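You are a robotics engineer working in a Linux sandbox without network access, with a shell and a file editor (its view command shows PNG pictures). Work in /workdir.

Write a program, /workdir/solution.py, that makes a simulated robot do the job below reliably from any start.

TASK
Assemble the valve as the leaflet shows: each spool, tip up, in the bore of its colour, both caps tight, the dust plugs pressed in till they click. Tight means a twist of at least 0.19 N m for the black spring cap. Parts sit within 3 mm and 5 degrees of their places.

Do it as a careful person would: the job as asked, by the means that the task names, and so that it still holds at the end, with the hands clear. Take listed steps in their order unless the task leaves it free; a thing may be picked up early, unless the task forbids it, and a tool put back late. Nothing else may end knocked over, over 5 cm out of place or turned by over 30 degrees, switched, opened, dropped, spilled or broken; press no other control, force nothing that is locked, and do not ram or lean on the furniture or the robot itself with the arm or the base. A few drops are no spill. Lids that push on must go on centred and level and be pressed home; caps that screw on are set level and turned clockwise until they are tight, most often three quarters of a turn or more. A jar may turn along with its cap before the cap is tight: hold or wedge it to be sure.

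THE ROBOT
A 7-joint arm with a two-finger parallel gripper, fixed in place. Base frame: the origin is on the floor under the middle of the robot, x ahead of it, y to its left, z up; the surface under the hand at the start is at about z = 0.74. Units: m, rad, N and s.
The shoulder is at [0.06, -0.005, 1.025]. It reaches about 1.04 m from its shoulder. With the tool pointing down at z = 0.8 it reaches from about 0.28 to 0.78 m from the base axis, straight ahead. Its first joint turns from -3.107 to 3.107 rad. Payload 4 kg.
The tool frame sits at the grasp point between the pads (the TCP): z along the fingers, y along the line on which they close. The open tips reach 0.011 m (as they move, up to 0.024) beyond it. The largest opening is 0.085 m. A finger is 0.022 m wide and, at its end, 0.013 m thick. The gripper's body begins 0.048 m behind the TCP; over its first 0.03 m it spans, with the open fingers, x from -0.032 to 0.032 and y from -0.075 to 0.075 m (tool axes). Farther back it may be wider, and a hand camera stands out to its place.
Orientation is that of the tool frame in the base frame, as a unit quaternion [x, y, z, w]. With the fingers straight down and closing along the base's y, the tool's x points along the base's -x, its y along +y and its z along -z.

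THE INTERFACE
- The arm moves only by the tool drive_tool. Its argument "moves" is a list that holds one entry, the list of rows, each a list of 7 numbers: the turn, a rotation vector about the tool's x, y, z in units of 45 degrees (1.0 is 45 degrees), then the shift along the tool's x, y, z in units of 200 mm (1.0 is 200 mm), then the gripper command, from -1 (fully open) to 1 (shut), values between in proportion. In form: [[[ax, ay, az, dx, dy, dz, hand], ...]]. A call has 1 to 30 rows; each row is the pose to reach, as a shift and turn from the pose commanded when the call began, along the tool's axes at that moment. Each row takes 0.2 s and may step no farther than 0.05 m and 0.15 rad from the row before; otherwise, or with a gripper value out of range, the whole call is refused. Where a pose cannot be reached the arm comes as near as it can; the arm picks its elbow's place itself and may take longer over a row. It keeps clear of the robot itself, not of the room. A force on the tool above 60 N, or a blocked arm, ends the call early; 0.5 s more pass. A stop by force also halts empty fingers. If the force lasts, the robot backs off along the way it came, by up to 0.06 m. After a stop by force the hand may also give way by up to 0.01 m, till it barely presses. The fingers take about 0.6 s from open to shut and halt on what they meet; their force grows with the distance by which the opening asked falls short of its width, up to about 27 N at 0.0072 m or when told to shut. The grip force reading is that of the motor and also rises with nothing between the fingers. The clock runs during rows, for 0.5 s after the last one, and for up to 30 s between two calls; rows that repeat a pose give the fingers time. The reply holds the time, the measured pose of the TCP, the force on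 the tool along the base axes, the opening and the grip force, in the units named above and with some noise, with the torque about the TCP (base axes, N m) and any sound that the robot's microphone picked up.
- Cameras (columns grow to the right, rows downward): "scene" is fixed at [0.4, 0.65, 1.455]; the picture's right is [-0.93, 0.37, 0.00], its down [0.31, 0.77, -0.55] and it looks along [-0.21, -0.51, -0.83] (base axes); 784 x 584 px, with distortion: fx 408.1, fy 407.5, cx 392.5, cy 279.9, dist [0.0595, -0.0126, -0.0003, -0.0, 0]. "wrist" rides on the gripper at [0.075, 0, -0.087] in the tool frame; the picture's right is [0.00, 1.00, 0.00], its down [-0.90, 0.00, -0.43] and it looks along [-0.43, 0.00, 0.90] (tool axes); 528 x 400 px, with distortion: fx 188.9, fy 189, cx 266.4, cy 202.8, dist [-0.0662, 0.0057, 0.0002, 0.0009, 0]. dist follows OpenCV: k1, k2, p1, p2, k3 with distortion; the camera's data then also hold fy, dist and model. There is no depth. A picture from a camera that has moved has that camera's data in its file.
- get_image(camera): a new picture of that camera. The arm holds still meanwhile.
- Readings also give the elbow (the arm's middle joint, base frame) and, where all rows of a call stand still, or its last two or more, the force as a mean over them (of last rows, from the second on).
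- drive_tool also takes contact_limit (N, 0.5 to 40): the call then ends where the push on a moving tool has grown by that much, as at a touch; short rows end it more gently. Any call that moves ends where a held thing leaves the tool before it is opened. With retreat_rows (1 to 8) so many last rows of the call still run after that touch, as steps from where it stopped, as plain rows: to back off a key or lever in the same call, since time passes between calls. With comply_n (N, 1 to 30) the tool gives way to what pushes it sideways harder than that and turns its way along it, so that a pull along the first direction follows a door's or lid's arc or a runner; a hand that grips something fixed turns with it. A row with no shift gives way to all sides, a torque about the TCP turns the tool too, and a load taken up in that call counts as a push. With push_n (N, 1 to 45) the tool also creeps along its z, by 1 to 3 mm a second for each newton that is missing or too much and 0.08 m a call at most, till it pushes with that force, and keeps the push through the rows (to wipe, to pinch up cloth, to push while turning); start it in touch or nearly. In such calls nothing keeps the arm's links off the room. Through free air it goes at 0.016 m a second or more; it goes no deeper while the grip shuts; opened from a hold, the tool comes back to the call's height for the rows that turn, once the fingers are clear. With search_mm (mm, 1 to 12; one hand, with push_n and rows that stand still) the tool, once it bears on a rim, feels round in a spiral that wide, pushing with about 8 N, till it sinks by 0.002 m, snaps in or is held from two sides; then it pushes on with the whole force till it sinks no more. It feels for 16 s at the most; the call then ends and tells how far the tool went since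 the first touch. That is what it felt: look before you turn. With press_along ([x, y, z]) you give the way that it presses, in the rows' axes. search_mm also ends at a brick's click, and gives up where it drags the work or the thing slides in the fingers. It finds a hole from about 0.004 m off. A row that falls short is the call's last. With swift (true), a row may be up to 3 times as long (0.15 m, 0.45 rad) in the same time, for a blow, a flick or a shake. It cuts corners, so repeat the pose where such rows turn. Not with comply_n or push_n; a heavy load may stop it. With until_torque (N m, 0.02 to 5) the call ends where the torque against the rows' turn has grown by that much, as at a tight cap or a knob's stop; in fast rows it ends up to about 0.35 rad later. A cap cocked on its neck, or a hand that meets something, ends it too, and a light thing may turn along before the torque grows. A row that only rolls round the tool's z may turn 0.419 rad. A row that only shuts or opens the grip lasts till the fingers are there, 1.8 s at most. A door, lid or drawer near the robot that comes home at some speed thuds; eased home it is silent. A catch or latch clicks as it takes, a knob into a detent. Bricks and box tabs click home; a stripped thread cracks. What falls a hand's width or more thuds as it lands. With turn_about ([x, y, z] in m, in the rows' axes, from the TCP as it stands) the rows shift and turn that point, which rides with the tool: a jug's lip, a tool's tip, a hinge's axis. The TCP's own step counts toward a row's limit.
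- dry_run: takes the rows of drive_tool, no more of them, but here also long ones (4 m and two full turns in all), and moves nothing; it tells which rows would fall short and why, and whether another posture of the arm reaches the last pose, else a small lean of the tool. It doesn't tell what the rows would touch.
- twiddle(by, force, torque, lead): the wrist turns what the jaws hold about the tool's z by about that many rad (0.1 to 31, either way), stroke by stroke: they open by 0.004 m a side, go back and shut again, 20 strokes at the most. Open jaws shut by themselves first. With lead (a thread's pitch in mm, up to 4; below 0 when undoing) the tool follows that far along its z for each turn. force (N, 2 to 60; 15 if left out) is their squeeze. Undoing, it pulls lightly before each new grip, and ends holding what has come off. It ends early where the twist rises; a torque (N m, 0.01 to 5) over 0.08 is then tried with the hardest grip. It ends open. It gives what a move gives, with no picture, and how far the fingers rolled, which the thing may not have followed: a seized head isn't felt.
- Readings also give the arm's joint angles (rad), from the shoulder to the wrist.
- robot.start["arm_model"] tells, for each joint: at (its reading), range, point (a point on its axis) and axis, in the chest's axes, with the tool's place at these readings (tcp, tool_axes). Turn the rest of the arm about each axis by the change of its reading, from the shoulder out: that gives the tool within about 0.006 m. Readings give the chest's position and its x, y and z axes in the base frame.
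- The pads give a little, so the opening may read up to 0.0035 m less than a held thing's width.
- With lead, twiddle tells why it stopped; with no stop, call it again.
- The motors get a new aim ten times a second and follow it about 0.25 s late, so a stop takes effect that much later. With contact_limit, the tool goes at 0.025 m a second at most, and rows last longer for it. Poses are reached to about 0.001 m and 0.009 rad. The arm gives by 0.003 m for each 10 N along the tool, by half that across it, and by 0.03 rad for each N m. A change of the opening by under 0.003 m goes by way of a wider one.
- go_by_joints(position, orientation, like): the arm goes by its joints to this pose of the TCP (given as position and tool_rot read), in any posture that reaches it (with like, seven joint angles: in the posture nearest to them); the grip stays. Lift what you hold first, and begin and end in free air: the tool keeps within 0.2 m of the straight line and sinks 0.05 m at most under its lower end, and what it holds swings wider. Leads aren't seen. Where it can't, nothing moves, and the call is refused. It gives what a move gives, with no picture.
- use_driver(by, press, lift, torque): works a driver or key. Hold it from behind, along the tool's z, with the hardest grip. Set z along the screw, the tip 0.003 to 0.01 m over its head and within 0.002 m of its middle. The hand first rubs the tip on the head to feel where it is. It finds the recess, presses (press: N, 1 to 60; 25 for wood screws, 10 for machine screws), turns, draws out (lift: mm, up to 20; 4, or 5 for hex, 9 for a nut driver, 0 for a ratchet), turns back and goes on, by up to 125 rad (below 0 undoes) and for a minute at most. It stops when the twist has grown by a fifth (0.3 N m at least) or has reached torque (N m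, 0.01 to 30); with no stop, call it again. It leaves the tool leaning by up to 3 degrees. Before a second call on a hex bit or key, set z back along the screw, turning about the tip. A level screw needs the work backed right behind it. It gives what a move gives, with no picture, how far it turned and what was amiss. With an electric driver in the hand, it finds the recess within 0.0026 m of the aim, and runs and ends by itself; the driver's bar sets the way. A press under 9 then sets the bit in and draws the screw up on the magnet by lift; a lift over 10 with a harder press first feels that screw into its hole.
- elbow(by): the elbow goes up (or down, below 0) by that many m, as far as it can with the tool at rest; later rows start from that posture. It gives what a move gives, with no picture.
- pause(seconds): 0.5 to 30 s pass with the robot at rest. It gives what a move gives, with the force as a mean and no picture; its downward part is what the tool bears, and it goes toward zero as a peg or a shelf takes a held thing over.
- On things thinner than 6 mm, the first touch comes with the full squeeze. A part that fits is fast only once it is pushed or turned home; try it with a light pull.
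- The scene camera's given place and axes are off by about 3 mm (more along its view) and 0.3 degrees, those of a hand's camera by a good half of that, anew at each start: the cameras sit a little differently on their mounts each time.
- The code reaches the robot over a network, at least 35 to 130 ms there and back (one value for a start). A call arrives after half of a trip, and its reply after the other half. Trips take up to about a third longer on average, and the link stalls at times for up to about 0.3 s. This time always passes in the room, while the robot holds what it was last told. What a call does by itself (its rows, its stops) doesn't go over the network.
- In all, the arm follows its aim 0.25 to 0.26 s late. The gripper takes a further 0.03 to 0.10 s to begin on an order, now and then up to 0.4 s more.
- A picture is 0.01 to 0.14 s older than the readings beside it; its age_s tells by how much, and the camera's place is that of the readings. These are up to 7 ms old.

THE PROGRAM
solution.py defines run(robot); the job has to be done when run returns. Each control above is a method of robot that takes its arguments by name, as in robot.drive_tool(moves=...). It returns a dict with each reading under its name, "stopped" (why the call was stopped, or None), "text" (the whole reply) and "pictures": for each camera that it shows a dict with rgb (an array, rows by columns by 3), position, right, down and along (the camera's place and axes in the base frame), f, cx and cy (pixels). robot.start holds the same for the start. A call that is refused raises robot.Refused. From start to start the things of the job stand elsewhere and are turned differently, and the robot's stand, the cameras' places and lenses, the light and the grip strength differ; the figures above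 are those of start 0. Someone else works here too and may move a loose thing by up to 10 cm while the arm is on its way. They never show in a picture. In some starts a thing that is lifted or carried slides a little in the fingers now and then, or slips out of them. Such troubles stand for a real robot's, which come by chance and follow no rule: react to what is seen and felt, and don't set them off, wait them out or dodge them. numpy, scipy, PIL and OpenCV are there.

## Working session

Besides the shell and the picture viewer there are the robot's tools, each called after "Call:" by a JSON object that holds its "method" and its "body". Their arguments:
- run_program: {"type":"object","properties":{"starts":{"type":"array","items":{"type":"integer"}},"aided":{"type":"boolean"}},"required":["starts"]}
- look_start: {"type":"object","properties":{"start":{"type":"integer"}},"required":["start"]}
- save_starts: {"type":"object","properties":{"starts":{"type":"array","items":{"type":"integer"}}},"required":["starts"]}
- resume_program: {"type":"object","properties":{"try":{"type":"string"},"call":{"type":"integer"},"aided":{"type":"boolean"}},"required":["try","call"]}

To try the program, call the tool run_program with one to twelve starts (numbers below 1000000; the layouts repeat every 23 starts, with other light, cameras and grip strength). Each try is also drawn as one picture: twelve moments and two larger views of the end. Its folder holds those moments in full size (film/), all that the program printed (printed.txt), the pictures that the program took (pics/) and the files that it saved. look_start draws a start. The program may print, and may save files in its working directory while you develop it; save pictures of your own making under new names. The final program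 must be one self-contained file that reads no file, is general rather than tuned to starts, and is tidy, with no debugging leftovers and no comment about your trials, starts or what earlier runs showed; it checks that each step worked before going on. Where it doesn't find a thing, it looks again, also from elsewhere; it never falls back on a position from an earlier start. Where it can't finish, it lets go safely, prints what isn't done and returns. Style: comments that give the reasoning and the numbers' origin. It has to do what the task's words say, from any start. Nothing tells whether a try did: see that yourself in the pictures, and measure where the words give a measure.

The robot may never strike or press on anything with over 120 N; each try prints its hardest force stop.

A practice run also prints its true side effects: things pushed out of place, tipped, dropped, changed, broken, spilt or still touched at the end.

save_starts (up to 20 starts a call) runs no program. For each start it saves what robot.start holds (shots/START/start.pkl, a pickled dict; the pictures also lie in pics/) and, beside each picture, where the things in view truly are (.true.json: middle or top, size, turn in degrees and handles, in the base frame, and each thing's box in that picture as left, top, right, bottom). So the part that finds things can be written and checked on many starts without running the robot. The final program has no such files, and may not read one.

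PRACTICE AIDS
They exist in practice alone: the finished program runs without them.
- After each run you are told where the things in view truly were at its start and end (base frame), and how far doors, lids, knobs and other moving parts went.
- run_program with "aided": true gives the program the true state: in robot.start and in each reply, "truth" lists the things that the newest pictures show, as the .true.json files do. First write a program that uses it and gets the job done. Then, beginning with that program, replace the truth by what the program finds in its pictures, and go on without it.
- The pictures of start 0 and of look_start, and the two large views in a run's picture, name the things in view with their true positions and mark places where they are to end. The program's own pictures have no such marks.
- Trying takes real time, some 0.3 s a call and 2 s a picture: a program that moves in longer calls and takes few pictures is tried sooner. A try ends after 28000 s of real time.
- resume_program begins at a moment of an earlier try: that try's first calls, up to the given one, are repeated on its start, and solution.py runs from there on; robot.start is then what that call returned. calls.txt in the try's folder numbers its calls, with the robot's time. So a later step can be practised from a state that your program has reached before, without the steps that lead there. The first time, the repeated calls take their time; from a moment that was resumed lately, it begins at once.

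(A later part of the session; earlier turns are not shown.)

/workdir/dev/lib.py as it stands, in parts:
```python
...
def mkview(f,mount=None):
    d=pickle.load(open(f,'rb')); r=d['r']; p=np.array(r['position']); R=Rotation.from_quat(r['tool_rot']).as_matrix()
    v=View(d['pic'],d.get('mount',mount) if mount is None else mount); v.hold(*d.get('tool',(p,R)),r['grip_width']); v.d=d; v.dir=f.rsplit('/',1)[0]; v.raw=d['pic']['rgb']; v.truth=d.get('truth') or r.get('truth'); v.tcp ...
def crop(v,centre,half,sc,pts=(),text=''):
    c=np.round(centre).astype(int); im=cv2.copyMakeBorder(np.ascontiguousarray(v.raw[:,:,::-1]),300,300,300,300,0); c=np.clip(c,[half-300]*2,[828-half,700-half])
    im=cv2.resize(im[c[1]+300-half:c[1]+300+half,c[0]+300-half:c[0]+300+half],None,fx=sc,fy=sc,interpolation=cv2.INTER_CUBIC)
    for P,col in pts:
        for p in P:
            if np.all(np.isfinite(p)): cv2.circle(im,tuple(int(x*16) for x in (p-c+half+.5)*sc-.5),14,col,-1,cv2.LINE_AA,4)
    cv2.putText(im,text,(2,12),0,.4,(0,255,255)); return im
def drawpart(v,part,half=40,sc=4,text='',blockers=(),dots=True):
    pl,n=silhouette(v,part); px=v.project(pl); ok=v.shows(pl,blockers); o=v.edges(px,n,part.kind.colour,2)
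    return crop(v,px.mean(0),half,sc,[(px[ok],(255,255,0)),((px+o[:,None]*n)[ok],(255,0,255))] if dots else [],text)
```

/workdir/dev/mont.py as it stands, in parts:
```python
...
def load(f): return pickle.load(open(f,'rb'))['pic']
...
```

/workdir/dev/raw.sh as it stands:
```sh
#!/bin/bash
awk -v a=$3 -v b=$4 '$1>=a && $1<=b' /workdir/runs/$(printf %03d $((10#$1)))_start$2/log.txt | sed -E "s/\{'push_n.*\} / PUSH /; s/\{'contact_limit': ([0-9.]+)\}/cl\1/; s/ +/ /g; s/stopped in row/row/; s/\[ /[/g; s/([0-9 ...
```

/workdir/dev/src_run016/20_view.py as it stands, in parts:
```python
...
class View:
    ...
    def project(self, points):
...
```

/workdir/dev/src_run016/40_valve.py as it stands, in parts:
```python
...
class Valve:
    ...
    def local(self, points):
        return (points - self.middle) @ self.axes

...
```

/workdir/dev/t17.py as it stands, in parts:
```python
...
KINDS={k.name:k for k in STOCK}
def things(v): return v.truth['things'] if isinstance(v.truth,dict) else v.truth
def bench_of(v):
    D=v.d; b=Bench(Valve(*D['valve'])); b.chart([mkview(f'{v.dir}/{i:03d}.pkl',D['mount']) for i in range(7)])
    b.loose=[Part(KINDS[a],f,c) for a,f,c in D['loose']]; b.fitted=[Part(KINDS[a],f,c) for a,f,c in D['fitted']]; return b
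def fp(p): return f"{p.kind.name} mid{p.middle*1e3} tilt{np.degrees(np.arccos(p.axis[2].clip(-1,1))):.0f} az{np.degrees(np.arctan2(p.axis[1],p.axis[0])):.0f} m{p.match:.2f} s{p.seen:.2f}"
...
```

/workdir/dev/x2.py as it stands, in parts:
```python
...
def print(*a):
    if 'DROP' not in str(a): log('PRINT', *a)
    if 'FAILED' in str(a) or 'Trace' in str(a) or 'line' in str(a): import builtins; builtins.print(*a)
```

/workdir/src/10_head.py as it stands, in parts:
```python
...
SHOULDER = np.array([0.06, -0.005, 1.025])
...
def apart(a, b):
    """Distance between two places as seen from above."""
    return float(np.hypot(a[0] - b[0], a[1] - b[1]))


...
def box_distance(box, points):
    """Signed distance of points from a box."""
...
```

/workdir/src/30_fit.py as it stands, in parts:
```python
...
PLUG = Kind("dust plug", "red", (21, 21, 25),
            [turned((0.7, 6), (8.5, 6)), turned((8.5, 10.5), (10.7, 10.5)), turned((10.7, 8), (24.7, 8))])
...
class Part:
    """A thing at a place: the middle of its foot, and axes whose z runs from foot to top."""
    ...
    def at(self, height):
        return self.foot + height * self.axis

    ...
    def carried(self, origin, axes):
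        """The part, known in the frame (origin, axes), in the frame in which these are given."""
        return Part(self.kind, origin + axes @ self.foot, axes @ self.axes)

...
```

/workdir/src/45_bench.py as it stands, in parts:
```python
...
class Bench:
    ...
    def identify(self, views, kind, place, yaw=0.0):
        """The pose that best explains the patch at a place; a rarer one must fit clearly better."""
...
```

```bash
cd /workdir; for s in 0 1 6 8 12 13 14 15 17 19 20 21; do echo "== $s"; python3 dev/ep.py 17 $s | cut -c1-620 | grep -v '^$'; done
```

```text
== 0
120 WIPER RING: DROP[287 456 923] seek found[ring 184 476 740 U m0.76] 160take(ring,lean0,room45) FIT (T23 417,431,839 t0)
278 SPRING: DROP[472 372 922] seek (T34 673,346,754 t90) found[ring 661 338 754 L m0.89] 315take(ring,lean-2,room45) PARK (T39 596,-23,792 t90) 357take(ring,lean41,room23) PARK !it_slipped_out_of_the_fingers') seek (T42 709,-397,14 t90) seek !!_choose_Lost('it_is_nowhere_in_sig FAILED
== 1
96 YELLOW SPOOL: DROP[275 650 1001] seek (T15 94,698,751 t90) found[pool 136 673 751 L m0.59] 187take(pool,lean0,room27) PARK (T26 131,508,791 t90) 246take(pool,lean0,room25) PARK 283take(pool,lean45,room15) PARK (T32 132,509,831 t1) 322take(pool,lean0,room78) FIT (T36 367,551,811 t0)
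431 SPRING: !the_fingers_shut_to_0_mm,_not_29') seek (T47 377,735,755 t0) found[ring 377 734 740 U m0.94] 467take(ring,lean-21,room20) FIT DROP[376 732 927] seek found[ring 390 733 740 U m0.93] 507take(ring,lean-21,room28) FIT (T58 310,607,859 t0)
746 SPRING CAP: DROP[411 499 945] seek (T71 466,419,767 t0) found[ cap 465 419 740 U m0.96] 783take( cap,lean0,room55) FIT (T77 367,551,858 t0)
997 DUST PLUG: DROP[330 504 892] seek (T88 344,484,837 t0) found[plug 343 484 825 U m0.95] 1035take(plug,lean0,room12) FIT (T93 331,505,862 t0)
== 6
169 WIPER RING: DROP[447 281 922] seek (T21 423,361,744 t0) found[ring 424 360 740 U m0.79] 208take(ring,lean0,room34) FIT (T27 499,130,839 t0)
247 SPRING: DROP[373 201 924] seek (T30 265,93,755 t180) found[ring 265 92 740 U m0.88] 284take(ring,lean14,room32) FIT (T37 499,210,859 t180)
366 SPRING CAP: !it_slipped_out_of_the_fingers') seek found[ cap 381 131 740 U m0.88] 401take( cap,lean0,room7) FIT (T50 499,210,858 t0)
544 SPRING CAP: DROP[446 29 945] seek (T53 450,-189,762 t90) found[plug 482 -1 745 L m1.00] found[ cap 423 -183 761 L m0.75] 582take( cap,lean35,room40) PARK !it_slipped_out_of_the_fingers') seek (T58 367,-208,762 t90) found[ cap 395 -206 761 L m0.92] 632take( cap,lean0,room40) PARK (T63 472,-281,805 t90) 682take( cap,lean-45,room34) PARK (T66 471,-279,807 t0) 722take( cap,lean0,room69) FIT (T70 499,130,859 t0)
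864 DUST PLUG: DROP[570 120 898] seek (T73 580,142,750 t100) found[plug 575 130 752 L m0.98] 904take(plug,lean0,room9) FIT (T78 441,217,862 t0)
== 8
36 BLUE SPOOL: DROP[379 513 997] seek (T9 379,601,825 t0) found[pool 379 599 775 U m0.96] 86take(pool,lean0,room61) FIT (T15 381,466,811 t0)
258 SPRING: DROP[244 327 925] seek found[ring 245 335 740 U m0.94] 294take(ring,lean0,room18) FIT (T39 380,466,859 t0)
508 SPRING CAP: DROP[486 370 946] seek (T50 530,293,762 t90) found[plug 496 414 752 L m0.84] found[ cap 557 286 761 L m1.00] 546take( cap,lean-35,room4) PARK (T55 559,11,807 t1) 594take( cap,lean0,room69) FIT (T59 438,409,858 t0)
813 DUST PLUG: 813SWEEP !there_is_no_room_for_the_fingers_ro seek (T68 492,404,750 t100) (T68 368,397,829 t0) (T68 334,431,829 t0) 831SWEEP !there_is_no_room_for_the_fingers_ro seek 849SWEEP !there_is_no_room_for_the_fingers_ro seek 868SWEEP !there_is_no_room_for_the_fingers_ro seek 888SWEEP !there_is_no_room_for_the_fingers_ro seek 906SWEEP !there_is_no_room_for_the_fingers_ro seek 928SWEEP !there_is_no_room_for_the_fingers_ro seek 947SWEEP !there_is_no_room_for_the_fingers_ro FAILED
== 12
38 BLUE SPOOL: DROP[274 500 959] seek (T9 317,671,751 t90) found[pool 305 720 751 L m0.79] found[ring 194 625 740 U m0.78] 91take(pool,lean-35,room7) PARK (T14 69,492,828 t3) 137take(pool,lean0,room75) FIT (T18 275,501,811 t0)
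175 YELLOW SPOOL: DROP[177 661 1001] seek (T21 121,711,825 t0) found[pool 120 710 775 U m0.97] 209take(pool,lean-7,room78) FIT (T27 332,445,811 t0)
284 WIPER RING: DROP[331 448 924] seek (T34 248,473,829 t0) found[ring 248 473 825 U m0.88] 325take(ring,lean0,room4) FIT (T40 332,445,839 t0)
359 SPRING: DROP[296 595 920] seek (T43 325,579,754 t90) found[ring 339 573 754 L m0.88] 394take(ring,lean0,room9) FIT (T49 275,502,859 t0)
432 SPRING: PARK PARK PARK DROP[332 445 921] seek (T61 525,424,754 t90) found[ring 531 410 754 L m0.82] found[plug 547 413 752 L m0.98] 612take(ring,lean-21,room0) PARK 663take(ring,lean45,room14) PARK 708take(ring,lean0,room49) FIT (T73 331,445,859 t180)
903 SPRING CAP: DROP[331 446 946] seek (T82 312,305,762 t90) found[ cap 286 296 761 L m0.82] 942SWEEP seek (T85 219,312,761 t90) found[ cap 193 321 761 L m0.81] 991take( cap,lean41,room2) PARK (T90 70,491,808 t0) 1033take( cap,lean0,room53) FIT (T94 332,445,858 t0)
1174 DUST PLUG: DROP[252 451 934] seek (T97 449,302,750 t100) found[plug 440 311 752 L m0.98] 1214take(plug,lean0,room62) FIT (T102 227,468,862 t0)
1256 DUST PLUG: PARK !it_slipped_out_of_the_fingers') seek (T106 565,335,752 t0) found[plug 565 335 740 U m1.00] 1308take(plug,lean0,room40) FIT (T111 262,432,862 t0)
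1348 DUST PLUG: 1348SWEEP PARK PARK DROP[469 329 875] seek (T124 504,363,752 t180) found[plug 504 363 765 U m1.00] 1510take(plug,lean-45,room39) PARK 1559take(plug,lean-35,room4) (T130 464,330,750 t100) PARK (T132 454,344,790 t0) 1622take(plug,lean0,room53) FIT (T135 296,396,861 t0)
== 13
88 YELLOW SPOOL: DROP[472 373 966] seek seek !!_choose_Lost('it_is_nowhere_in_sig seek seek !!_choose_Lost('it_is_nowhere_in_sig FAILED
== 14
36 BLUE SPOOL: DROP[217 533 996] seek (T9 156,563,786 t90) found[pool 200 539 786 L m0.55] found[pool 128 550 756 U m0.92] 88take(pool,lean0,room36) PARK (T14 145,563,786 t90) 123take(pool,lean45,room3) no 135take(pool,lean45,room3) PARK (T19 10,561,830 t0) 180take(pool,lean0,room128) found[llet 148 547 740 U m0.70] FIT (T23 381,466,811 t0)
223 YELLOW SPOOL: DROP[261 410 996] seek (T26 147,365,11 t90) found[pool 640 392 740 U m0.60] 258take(pool,lean-2,room8) no seek found[pool 640 392 740 U m0.56] 277take(pool,lean-2,room8) no seek found[pool 640 392 740 U m0.59] 295take(pool,lean-2,room8) no seek found[pool 640 392 740 U m0.58] 314take(pool,lean-2,room8) no seek found[pool 640 392 740 U m0.58] 332take(pool,lean-2,room8) no seek found[pool 640 392 740 U m0.58] 351take(pool,lean-2,room8) no seek found[pool 640 392 740 U m0.58] 370take(pool,lean-2,room8) no seek found[pool 640 392 740 U m0.59] 389take(pool,lean-2,room8) no seek found[pool 640 392 740
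== 15
589 DUST PLUG: DROP[594 357 933] seek (T46 689,303,750 t100) found[llet 226 734 740 U m0.92] found[plug 698 295 752 L m0.97] 628take(plug,lean0,room17) FIT (T51 264,500,864 t0)
669 DUST PLUG: DROP[467 352 933] seek (T55 427,436,751 t55) found[plug 433 427 745 L m0.90] 704take(plug,lean-50,room0) PARK !it_slipped_out_of_the_fingers') seek (T60 435,392,750 t100) found[plug 424 398 752 L m0.99] 762take(plug,lean-50,room27) PARK (T65 473,363,792 t2) 814take(plug,lean0,room52) FIT (T68 298,468,863 t0)
853 DUST PLUG: PARK !it_slipped_out_of_the_fingers') seek (T73 687,521,754 t61) seek !!_choose_Lost('it_is_nowhere_in_sig seek seek !!_choose_Lost('it_is_nowhere_in_sig FAILED
== 17
36 BLUE SPOOL: DROP[335 653 999] seek found[pool 339 663 753 U m0.99] 82take(pool,lean-7,room30) FIT (T15 417,502,811 t0)
324 SPRING CAP: DROP[411 454 946] seek (T42 362,321,762 t90) found[ cap 378 344 761 L m0.85] 361take( cap,lean0,room39) FIT (T48 416,501,858 t0)
724 DUST PLUG: DROP[418 437 933] seek (T61 592,160,752 t180) found[plug 591 160 765 U m1.00] 761take(plug,lean0,room18) FIT (T66 369,466,864 t0)
== 19
93 YELLOW SPOOL: DROP[603 -318 999] seek (T13 699,-281,825 t0) found[pool 698 -291 753 U m0.98] 130take(pool,lean-2,room56) no 134take(pool,lean-2,room78) FIT (T20 480,-367,811 t0)
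259 SPRING: DROP[535 -311 916] seek (T32 533,-350,840 t0) found[ring 532 -350 825 U m0.83] 298take(ring,lean0,room6) FIT (T38 537,-311,859 t0)
335 SPRING: DROP[477 -365 914] seek (T41 477,-333,839 t90) found[ring 462 -336 839 L m0.80] 376SWEEP seek (T44 490,-305,839 t90) found[ring 487 -320 839 L m0.75] 422SWEEP seek (T47 449,-295,839 t90) found[ring 452 -310 839 L m0.61] 466take(ring,lean-41,room3) PARK (T52 557,-103,794 t180) 505take(ring,lean0,room49) FIT (T56 480,-367,859 t180)
698 SPRING CAP: DROP[156 -466 947] seek (T63 76,-501,762 t90) found[ cap 101 -488 761 L m0.95] 738take( cap,lean45,room19) PARK (T68 112,-548,809 t1) 786take( cap,lean0,room69) FIT (T72 480,-367,858 t0)
== 20
41 BLUE SPOOL: DROP[344 570 963] seek (T9 -50,160,50 t1) seek !!_choose_Lost('it_is_nowhere_in_sig seek seek !!_choose_Lost('it_is_nowhere_in_sig FAILED
== 21
38 BLUE SPOOL: DROP[625 -182 948] seek found[pool 624 -182 753 U m0.70] 90take(pool,lean0,room26) FIT (T16 537,-381,811 t0)
208 WIPER RING: DROP[487 -413 921] seek (T27 524,-323,829 t0) found[ring 524 -323 825 U m0.80] 249take(ring,lean0,room4) FIT (T33 480,-438,839 t0)
350 SPRING CAP: DROP[372 -473 944] seek (T44 227,-632,762 t90) found[ cap 226 -660 761 L m0.88] 385take( cap,lean-2,room32) FIT (T50 537,-381,859 t0)
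530 SPRING CAP: PARK PARK DROP[306 -491 946] seek (T60 213,-561,762 t90) found[ cap 215 -533 761 L m0.53] 659take( cap,lean0,room36) PARK 700take( cap,lean45,room19) no 704take( cap,lean45,room19) PARK 742take( cap,lean0,room69) FIT (T73 480,-438,859 t0)
```

```bash
cd /workdir && grep -H "SLIP" runs/017_start*/log.txt | sed 's/runs.017_//; s/log.txt//' | cut -c1-170; dev/raw.sh 17 0 372 392 170; echo; dev/raw.sh 17 6 598 612 170; echo; dev/raw.sh 17 15 718 742 170;  echo; dev/raw.sh 17 15 868 890 170
```

```text
start0/: 383.0   SLIP d39  [602.65 -27.25 944.1 ] stopped in row 16: the held thing left the tool; the commanded pose is now the measured one heard: thud, thud, thud
start12/:1291.4   SLIP d57  [497.62 304.66 813.  ] stopped in row 27: the held thing left the tool; the commanded pose is now the measured one 
start15/: 745.9   SLIP d48  [480.31 358.54 810.9 ] stopped in row 18: the held thing left the tool; the commanded pose is now the measured one 
start15/: 883.9   SLIP d31  [679.21 309.04 944.2 ] stopped in row 9: the held thing left the tool; the commanded pose is now the measured one heard: thud
start6/: 386.4   SLIP d6  [384.14 130.37 818.9 ] stopped in row 6: the held thing left the tool; the commanded pose is now the measured one 
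start6/: 619.1   SLIP d38  [ 463.74 -193.23  960.1 ] stopped in row 11: the held thing left the tool; the commanded pose is now the measured one 
 372 d4 cl6 z0.7784 err[-1.05 0.09 -0.33] F[0.4 -0.3 -0.3] w0.0449 
 373 d4 cl6 z0.7654 err[0.35 1.39 -1.33] F[0.3 -0.3 0.9] w0.0449 
 374 d2 z0.7654 err[0.05 1.19 -1.33] F[0.04 0.14 -0.31] w0.0449 
 375 d2 z0.7666 err[0.55 -0.41 -0.13] F[-1.2 0. -0.8] w0.0449 
 376 d1 z0.7664 err[0.55 -0.31 -0.33] F[0.02 -0.01 -0.35] w0.0287 
 378 d6 z0.7969 err[-1.25 -1.01 0.17] F[0.1 -0.3 -0.4] w0.0287 
 378 >> park 
 378 plan_parking -> <grip [593 -12.26 770.76] sw-76 lean-48.9 op41 room27.4>
 383 SLIP d39 [602 -27.25 944 ] row 16: the held thing left the tool; the commanded pose is now the measured one heard: thud, thud, thud
 383 !! park Trouble('it slipped out of the fingers')
 383 PRINT spring: it slipped out of the fingers
 383 >> regroup spring
 384 d4 z0.9750 err[0.4 -1.1 0.9] F[-0.4 0. 0.1] w0.0 
 385 d3 z0.9795 err[0.5 -0.7 0.4] F[-0.19 -0.12 0.12] w0.0 
 385 >> seek spring
 390 d21 z1.0190 err[0.56 -2.84 0.35] F[0.18 -0.03 0.19] w0.0851 
 390 pic 42

 598 d34 z0.8971 err[1.71 0.52 0.1 ] F[-0.11 -0.12 -0.18] w0.0599 
 598 pic 56
 598 examine -> <spring cap [423 -182 761 ] ax[971 -236.06] m0.87 s1.00>
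 599 d2 z0.8968 err[0.79 0.92 -0.2 ] F[0. 0.8 1. ] w0.0599 
 600 d2 z0.8969 err[0.29 0.12 -0.1 ] F[0.5 0.3 -0.6] w0.0599 
 604 d11 cl6 z0.8189 err[-0.41 0.82 1.1 ] F[-0.14 -0.25 -0.02] w0.0599 
 604 pic 57
 604 examine -> <spring cap [422 -182 761 ] ax[972 -234 ] m0.82 s1.00>
 606 d2 z0.8190 err[0.32 0.97 1.2 ] F[-0.7 -0.1 -0.5] w0.0599 
 607 d2 z0.8175 err[-0.18 -0.03 -0.3 ] F[-0.1 -1.2 0.3] w0.0599 
 608 d4 cl6 z0.7848 err[0.22 -0.23 -0. ] F[0.3 -0.6 -0.2] w0.0599 
 610 d4 cl6 z0.7722 err[0.12 0.07 -0.6 ] F[-0.6 0.1 0.4] w0.0599 
 611 d2 z0.7722 err[0.02 0.07 -0.6 ] F[0. 0.21 0.02] w0.0599 

 718 d2 z0.8974 err[-0.41 0.29 0.4 ] F[-1.1 -0.6 0.2] w0.037 
 723 d11 cl6 z0.8169 err[-1.41 -0.21 -0.32] F[-0.13 0.13 -0.03] w0.037 
 723 pic 59
 723 examine -> <dust plug [432 427 745.25] ax[-542 685.88] m0.80 s0.87>
 724 d2 z0.8172 err[-2.06 0.13 -0.02] F[-0.1 -0.2 -0.6] w0.037 
 725 d2 z0.8175 err[-0.66 0.43 0.28] F[-0.3 -1.8 0. ] w0.037 
 727 d4 cl6 z0.7844 err[0.44 0.03 0.18] F[0.1 -0.9 -0.2] w0.037 
 728 d4 cl6 z0.7729 err[0.44 -0.07 0.68] F[-0.5 -0.7 1.3] w0.037 
 729 d2 z0.7730 err[0.34 -0.07 0.78] F[0.04 0.09 0.03] w0.037 
 730 d1 z0.7730 err[0.34 -0.07 0.78] F[-0.01 0.03 0.07] w0.016 
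 732 d6 z0.8031 err[-0.16 -0.17 0.88] F[-0.2 -0.1 -1. ] w0.016 
 732 >> park 
 732 plan_parking -> <grip [480 359 771 ] sw-74 lean-21.2 op33 room44.2>

 869 d11 cl6 z0.8198 err[-0.84 -0.97 0.09] F[0.17 -0.12 -0.21] w0.0376 
 869 pic 72
 869 examine -> <dust plug [698 296 745.25] ax[-705 517.54] m0.83 s1.00>
 871 d2 z0.8199 err[-0.53 -0.51 0.19] F[1.1 0.1 -0.5] w0.0376 
 872 d4 cl6 z0.7869 err[-0.93 -1.01 0.19] F[0.2 0.4 -0.2] w0.0376 
 874 d4 cl6 z0.7745 err[-1.33 -1.31 -0.21] F[0.7 -1.2 0.2] w0.0376 
 875 d2 z0.7745 err[-1.53 -1.11 -0.21] F[-0.02 0.1 -0.19] w0.0376 
 876 d2 z0.7747 err[-0.93 0.19 -0.01] F[0.2 -0.3 0.7] w0.0376 
 877 d2 z0.7748 err[-0.83 0.19 0.09] F[0.2 0. -0.5] w0.0376 
 878 d1 z0.7759 err[0.17 -0.41 1.19] F[0.27 -1.02 1.23] w0.0142 
 880 d6 z0.8058 err[1.67 0.39 1.09] F[0.5 -0.2 -0.6] w0.0135 
 880 >> park 
 880 plan_parking -> <grip [562 107 777.45] sw-29 lean32.9 op33 room49.4>
 883 SLIP d31 [679 309 944 ] row 9: the held thing left the tool; the commanded pose is now the measured one heard: thud
 883 !! park Trouble('it slipped out of the fingers')
 883 PRINT dust plug: it slipped out of the fingers
 883 >> regroup dust plug
 885 d4 z0.9727 err[-1.3 1.5 -1.5] F[-0.5 0. 0.2] w0.0002 
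 886 d3 z0.9772 err[-1.3 1.6 -2. ] F[0.03 0.02 0.2 ] w0.0002 
 886 >> seek dust plug
```

```bash
cd /workdir && cat > /tmp/s.py <<'EOF'
exec(open('dev/t17.py').read().split("if __name__")[0])
ims=[]
for s,ns in ((15,(59,64,65,71,72)),(12,(104,105,128,131,132)),(0,(39,41)),(12,(66,69)),(19,(52,))):
    for n in ns:
        v=mkview(f'runs/017_start{s}/{n:03d}.pkl'); h=v.d['held']
        if h: p=Part(KINDS[h[0]],h[1],h[2]).carried(*v.d['tool'])
        else: p=min((Part(KINDS[a],f,c) for a,f,c in v.d['loose'] if KINDS[a].round),key=lambda p:apart(p.middle,v.tcp))
        t=min(things(v),key=lambda t:np.linalg.norm(p.middle-t['centre']))
        print(s,n,'held' if h else 'free',fp(p),'true',t['centre'],t['tilt'],v.r['grip_width'])
        ims.append(drawpart(v,p,half=36,sc=4,text=f'{s}:{n}'))
cv2.imwrite('view/a.png',np.vstack([np.hstack((ims+[ims[0]*0]*12)[i:i+5]) for i in (0,5,10)]))
EOF
python3 /tmp/s.py; dev/raw.sh 17 12 1256 1292 170 | grep -v " d[24] "
```

```text
15 59 free dust plug mid[425.94 435.59 751.31] tilt61 az127 m0.00 s0.00 true [0.427, 0.436, 0.751] 55 0.037
15 64 free dust plug mid[434.93 391.05 750.09] tilt99 az-34 m0.00 s0.00 true [0.435, 0.392, 0.75] 100 0.0363
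15 65 held dust plug mid[473.26 363.24 792.81] tilt0 az36 m0.00 s0.00 true [0.473, 0.363, 0.792] 2 0.0156
15 71 free dust plug mid[690.16 302.69 751.31] tilt61 az146 m0.00 s0.00 true [0.689, 0.303, 0.75] 100 0.0376
15 72 free dust plug mid[689.73 302.83 751.31] tilt61 az143 m0.00 s0.00 true [0.689, 0.303, 0.75] 100 0.0376
12 104 free dust plug mid[449.2  302.8  750.09] tilt99 az-45 m0.00 s0.00 true [0.449, 0.302, 0.75] 100 0.037
12 105 free dust plug mid[448.56 302.88 750.09] tilt99 az-45 m0.00 s0.00 true [0.449, 0.302, 0.75] 100 0.037
12 128 free dust plug mid[503.61 364.06 752.5 ] tilt180 az-30 m0.00 s0.00 true [0.504, 0.363, 0.752] 180 0.0371
12 131 free dust plug mid[464.48 329.76 750.48] tilt90 az141 m0.00 s0.00 true [0.464, 0.33, 0.75] 100 0.0375
12 132 held dust plug mid[454.27 343.88 791.75] tilt1 az-73 m0.00 s0.00 true [0.454, 0.344, 0.79] 0 0.0159
0 39 held spring mid[597.25 -23.33 792.81] tilt90 az-62 m0.00 s0.00 true [0.596, -0.023, 0.792] 90 0.0276
0 41 free spring mid[600.28 -21.53 754.3 ] tilt90 az-62 m0.00 s0.00 true [0.6, -0.022, 0.754] 90 0.0449
12 66 held spring mid[559.99  61.77 793.69] tilt90 az-52 m0.00 s0.00 true [0.56, 0.062, 0.794] 90 0.0284
12 69 held spring mid[558.53  32.16 794.34] tilt0 az-13 m0.00 s0.00 true [0.558, 0.032, 0.795] 179 0.0279
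19 52 held spring mid[ 556.37 -103.24  793.96] tilt1 az35 m0.00 s0.00 true [0.557, -0.103, 0.794] 180 0.0285
1262 d30 z0.8970 err[0.74 -1.57 0. ] F[-0.1 0.09 -0.19] w0.037 
1262 pic 104
1262 examine -> <dust plug [439 311 752.04] ax[699 -697.69] m0.93 s1.00>
1268 d12 cl6 z0.8092 err[-0.48 -1.42 -0.63] F[-0.24 0.06 0.06] w0.037 
1268 pic 105
1268 examine -> <dust plug [440 311 752.04] ax[697 -699.58] m0.98 s1.00>
1275 d1 z0.7647 err[-0.5 0.17 -0.13] F[-0.11 -0.02 0.07] w0.0154 
1277 d6 z0.7944 err[0. -0.13 -0.43] F[-0.1 0.2 -0.6] w0.0154 
1277 >> park 
1277 plan_parking -> <grip [498 303 773.94] sw-73 lean48.9 op33 room13.0>
1291 SLIP d57 [497 304 813 ] row 27: the held thing left the tool; the commanded pose is now the measured one 
1291 !! park Trouble('it slipped out of the fingers')
1291 PRINT dust plug: it slipped out of the fingers
1291 >> regroup dust plug
```

View /workdir/view/a.png

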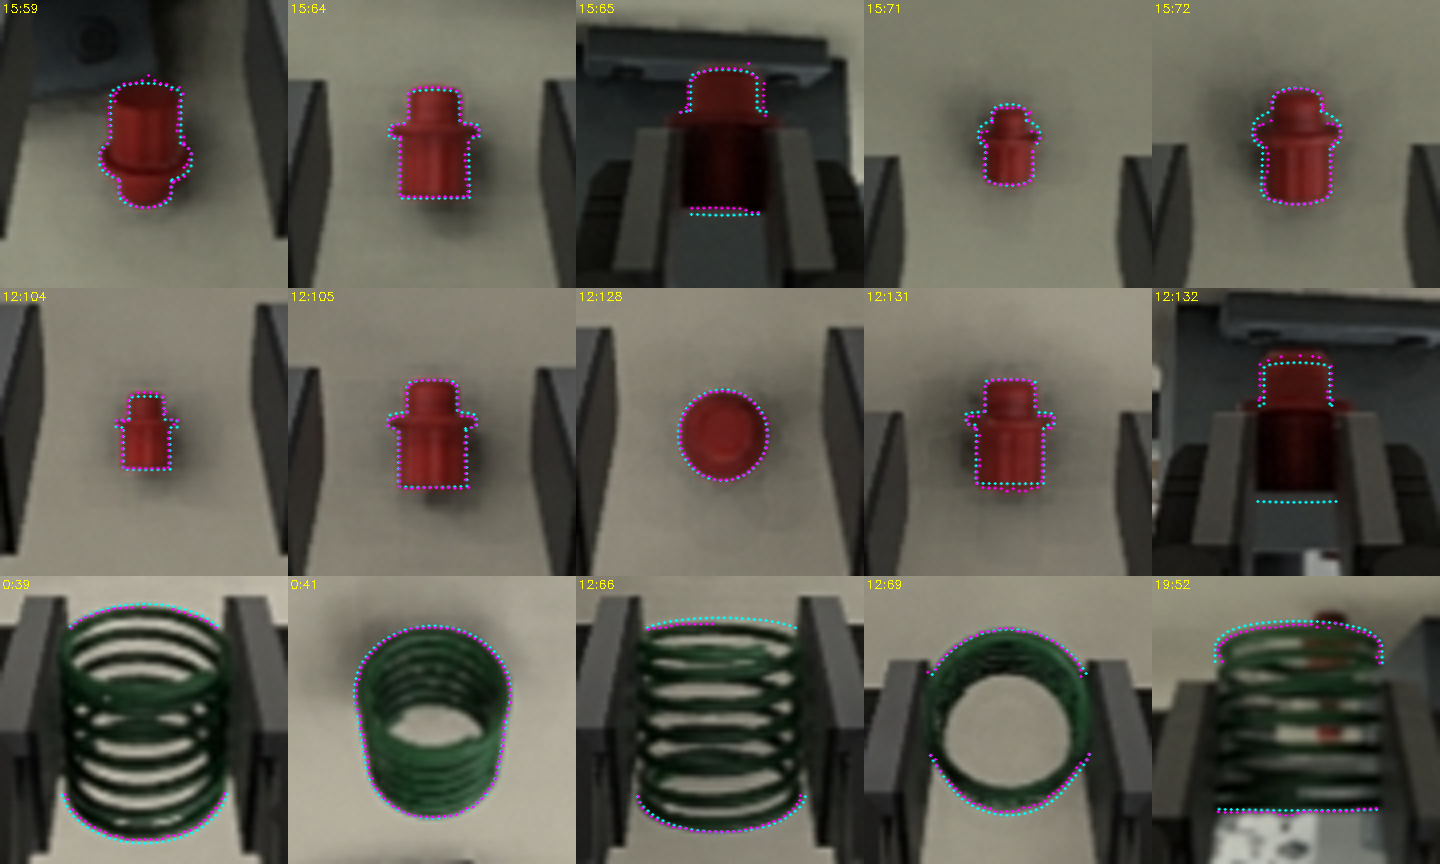

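```bash
cd /workdir && grep -H "SLID" runs/017_start*/log.txt | sed 's/runs.017_//; s/log.txt//' | cut -c1-80 | tr -s ' ' | tr '\n' ';'; echo; grep -n "dust plug \[69[0-9]" runs/017_start15/log.txt | cut -c1-150 | head; python3 - <<'EOF'
exec(open('/workdir/dev/t17.py').read().split("if __name__")[0])
for n in (46,47,48,49,50,51,52,53,54,55,56,57,58):
    D=pickle.load(open(f'runs/017_start15/{n:03d}.pkl','rb'))
    print(n,[fp(Part(PLUG,f,c))[10:45] for a,f,c in D['loose'] if a=='dust plug' and f[0]>.67])
for n in (71,72):
    v=mkview(f'runs/017_start15/{n:03d}.pkl'); b=bench_of(v); p=[p for p in b.loose if p.kind is PLUG][0]; t=time.time(); print(fp(b.identify([v],PLUG,p.at(PLUG.coloured))),time.time()-t)
EOF
```

```text
start12/: 128.8 SLID [-4.09 0.01 -2.86];start12/: 512.4 SLID [-13.04 -0.01 10.97];start12/:1466.4 SLID [0.86 0.01 0.75];start12/:1612.9 SLID [1.49 0. 1.03];start15/: 475.4 SLID [ 0.05 0.03 19.71];start15/: 804.6 SLID [ 0.41 -0. 0.36];start19/: 495.3 SLID [-0.37 0.01 -0.32];start21/: 609.8 SLID [ 0.28 -0. 0.28];start6/: 115.6 SLID [-0.06 -0.01 18.33];start6/: 319.9 SLID [-0.54 0. -2.17];start6/: 990.9 SLID [ 1.21 -0. 0.88];start8/: 244.8 SLID [-0. 0.01 1.97];
483: 628.0    found <dust plug [698.67 295.2  752.04] ax[-795.92  584.84] m0.97 s2.00>
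688: 853.2    choose -> (<dust plug [699.22 295.31 752.04] ax[-804.41  573.11] m0.95 s0.61>,<grip [669.21 316.69 764.83] sw-63 lean-50.0 op37 room27.2
689: 853.2 >> take  <dust plug [699.22 295.31 752.04] ax[-804.41  573.11] m0.95 s0.61> <grip [669.21 316.69 764.83] sw-63 lean-50.0 op37 room27.2>
692: 859.9    examine -> <dust plug [699.18 296.52 745.25] ax[-721.61  494.21] m0.80 s1.00>
696: 859.9    choose -> (<dust plug [699.18 296.52 745.25] ax[-721.61  494.21] m0.80 s1.00>,<grip [677.56 311.32 774.71] sw-62 lean-28.0 op37 room49.6
697: 859.9 >> take  <dust plug [699.18 296.52 745.25] ax[-721.61  494.21] m0.80 s1.00> <grip [677.56 311.32 774.71] sw-62 lean-28.0 op37 room49.6>
700: 864.5    examine -> <dust plug [698.45 296.24 745.25] ax[-697.43  527.78] m0.88 s1.00>
704: 869.9    examine -> <dust plug [698.34 296.04 745.25] ax[-705.06  517.54] m0.83 s1.00>
46 []
47 []
48 []
49 ['mid[688.72 302.51 750.09] tilt99 az']
50 ['mid[688.72 302.51 750.09] tilt99 az']
51 ['mid[688.72 302.51 750.09] tilt99 az']
52 ['mid[688.72 302.51 750.09] tilt99 az']
53 ['mid[688.72 302.51 750.09] tilt99 az']
54 ['mid[689.17 302.49 750.09] tilt99 az']
55 ['mid[689.34 302.55 750.09] tilt99 az']
56 ['mid[689.34 302.55 750.09] tilt99 az']
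57 ['mid[689.34 302.55 750.09] tilt99 az']
58 ['mid[688.86 302.52 750.09] tilt99 az']
dust plug mid[689.62 302.96 750.09] tilt99 az143 m0.95 s1.00 0.4522848129272461
dust plug mid[689.43 302.67 750.09] tilt99 az144 m0.93 s1.00 0.4696197509765625
```

```bash
cd /workdir && cat > /tmp/s.py <<'EOF'
exec(open('dev/t17.py').read().split("if __name__")[0])
ims=[]
for s,ns,c in ((8,(68,69,70,71,72),(.492,.404,.75)),(13,(13,14,15,16,17),(.432,.405,.875)),(15,(73,74,76,77,78),(.687,.521,.754))):
    for n in ns:
        v=mkview(f'runs/017_start{s}/{n:03d}.pkl')
        ims.append(crop(v,v.project(np.array(c)),48,3,text=f'{s}:{n}'))
    b=bench_of(v); print(s,b.valve.local(np.array(c))*1e3, [box_distance(x,np.array(c)) for x in b.leaflet],apart(c,SHOULDER))
    if s==8: print([fp(p) for p in b.loose],np.degrees(b.valve.yaw))
cv2.imwrite('view/a.png',np.vstack([np.hstack(ims[i:i+5]) for i in (0,5,10)]))
EOF
python3 /tmp/s.py
```

```text
8 [ 81.47  34.86 750.  ] [np.float64(0.18623312753579618)] 0.5948991511172294
['pallet mid[362.33 664.88 757.5 ] tilt0 az86 m0.00 s0.00', 'rack mid[463.56 179.41 749.  ] tilt0 az-39 m0.00 s0.00', 'dust plug mid[492.06 402.56 750.09] tilt99 az-112 m0.00 s0.00'] -44.99153513810425
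13 [-11.36  -6.87 875.  ] [np.float64(0.2659341839034815)] 0.553609971008471
15 [237.29 255.6  754.  ] [np.float64(-0.04214883832761021)] 0.8184161533107713
```

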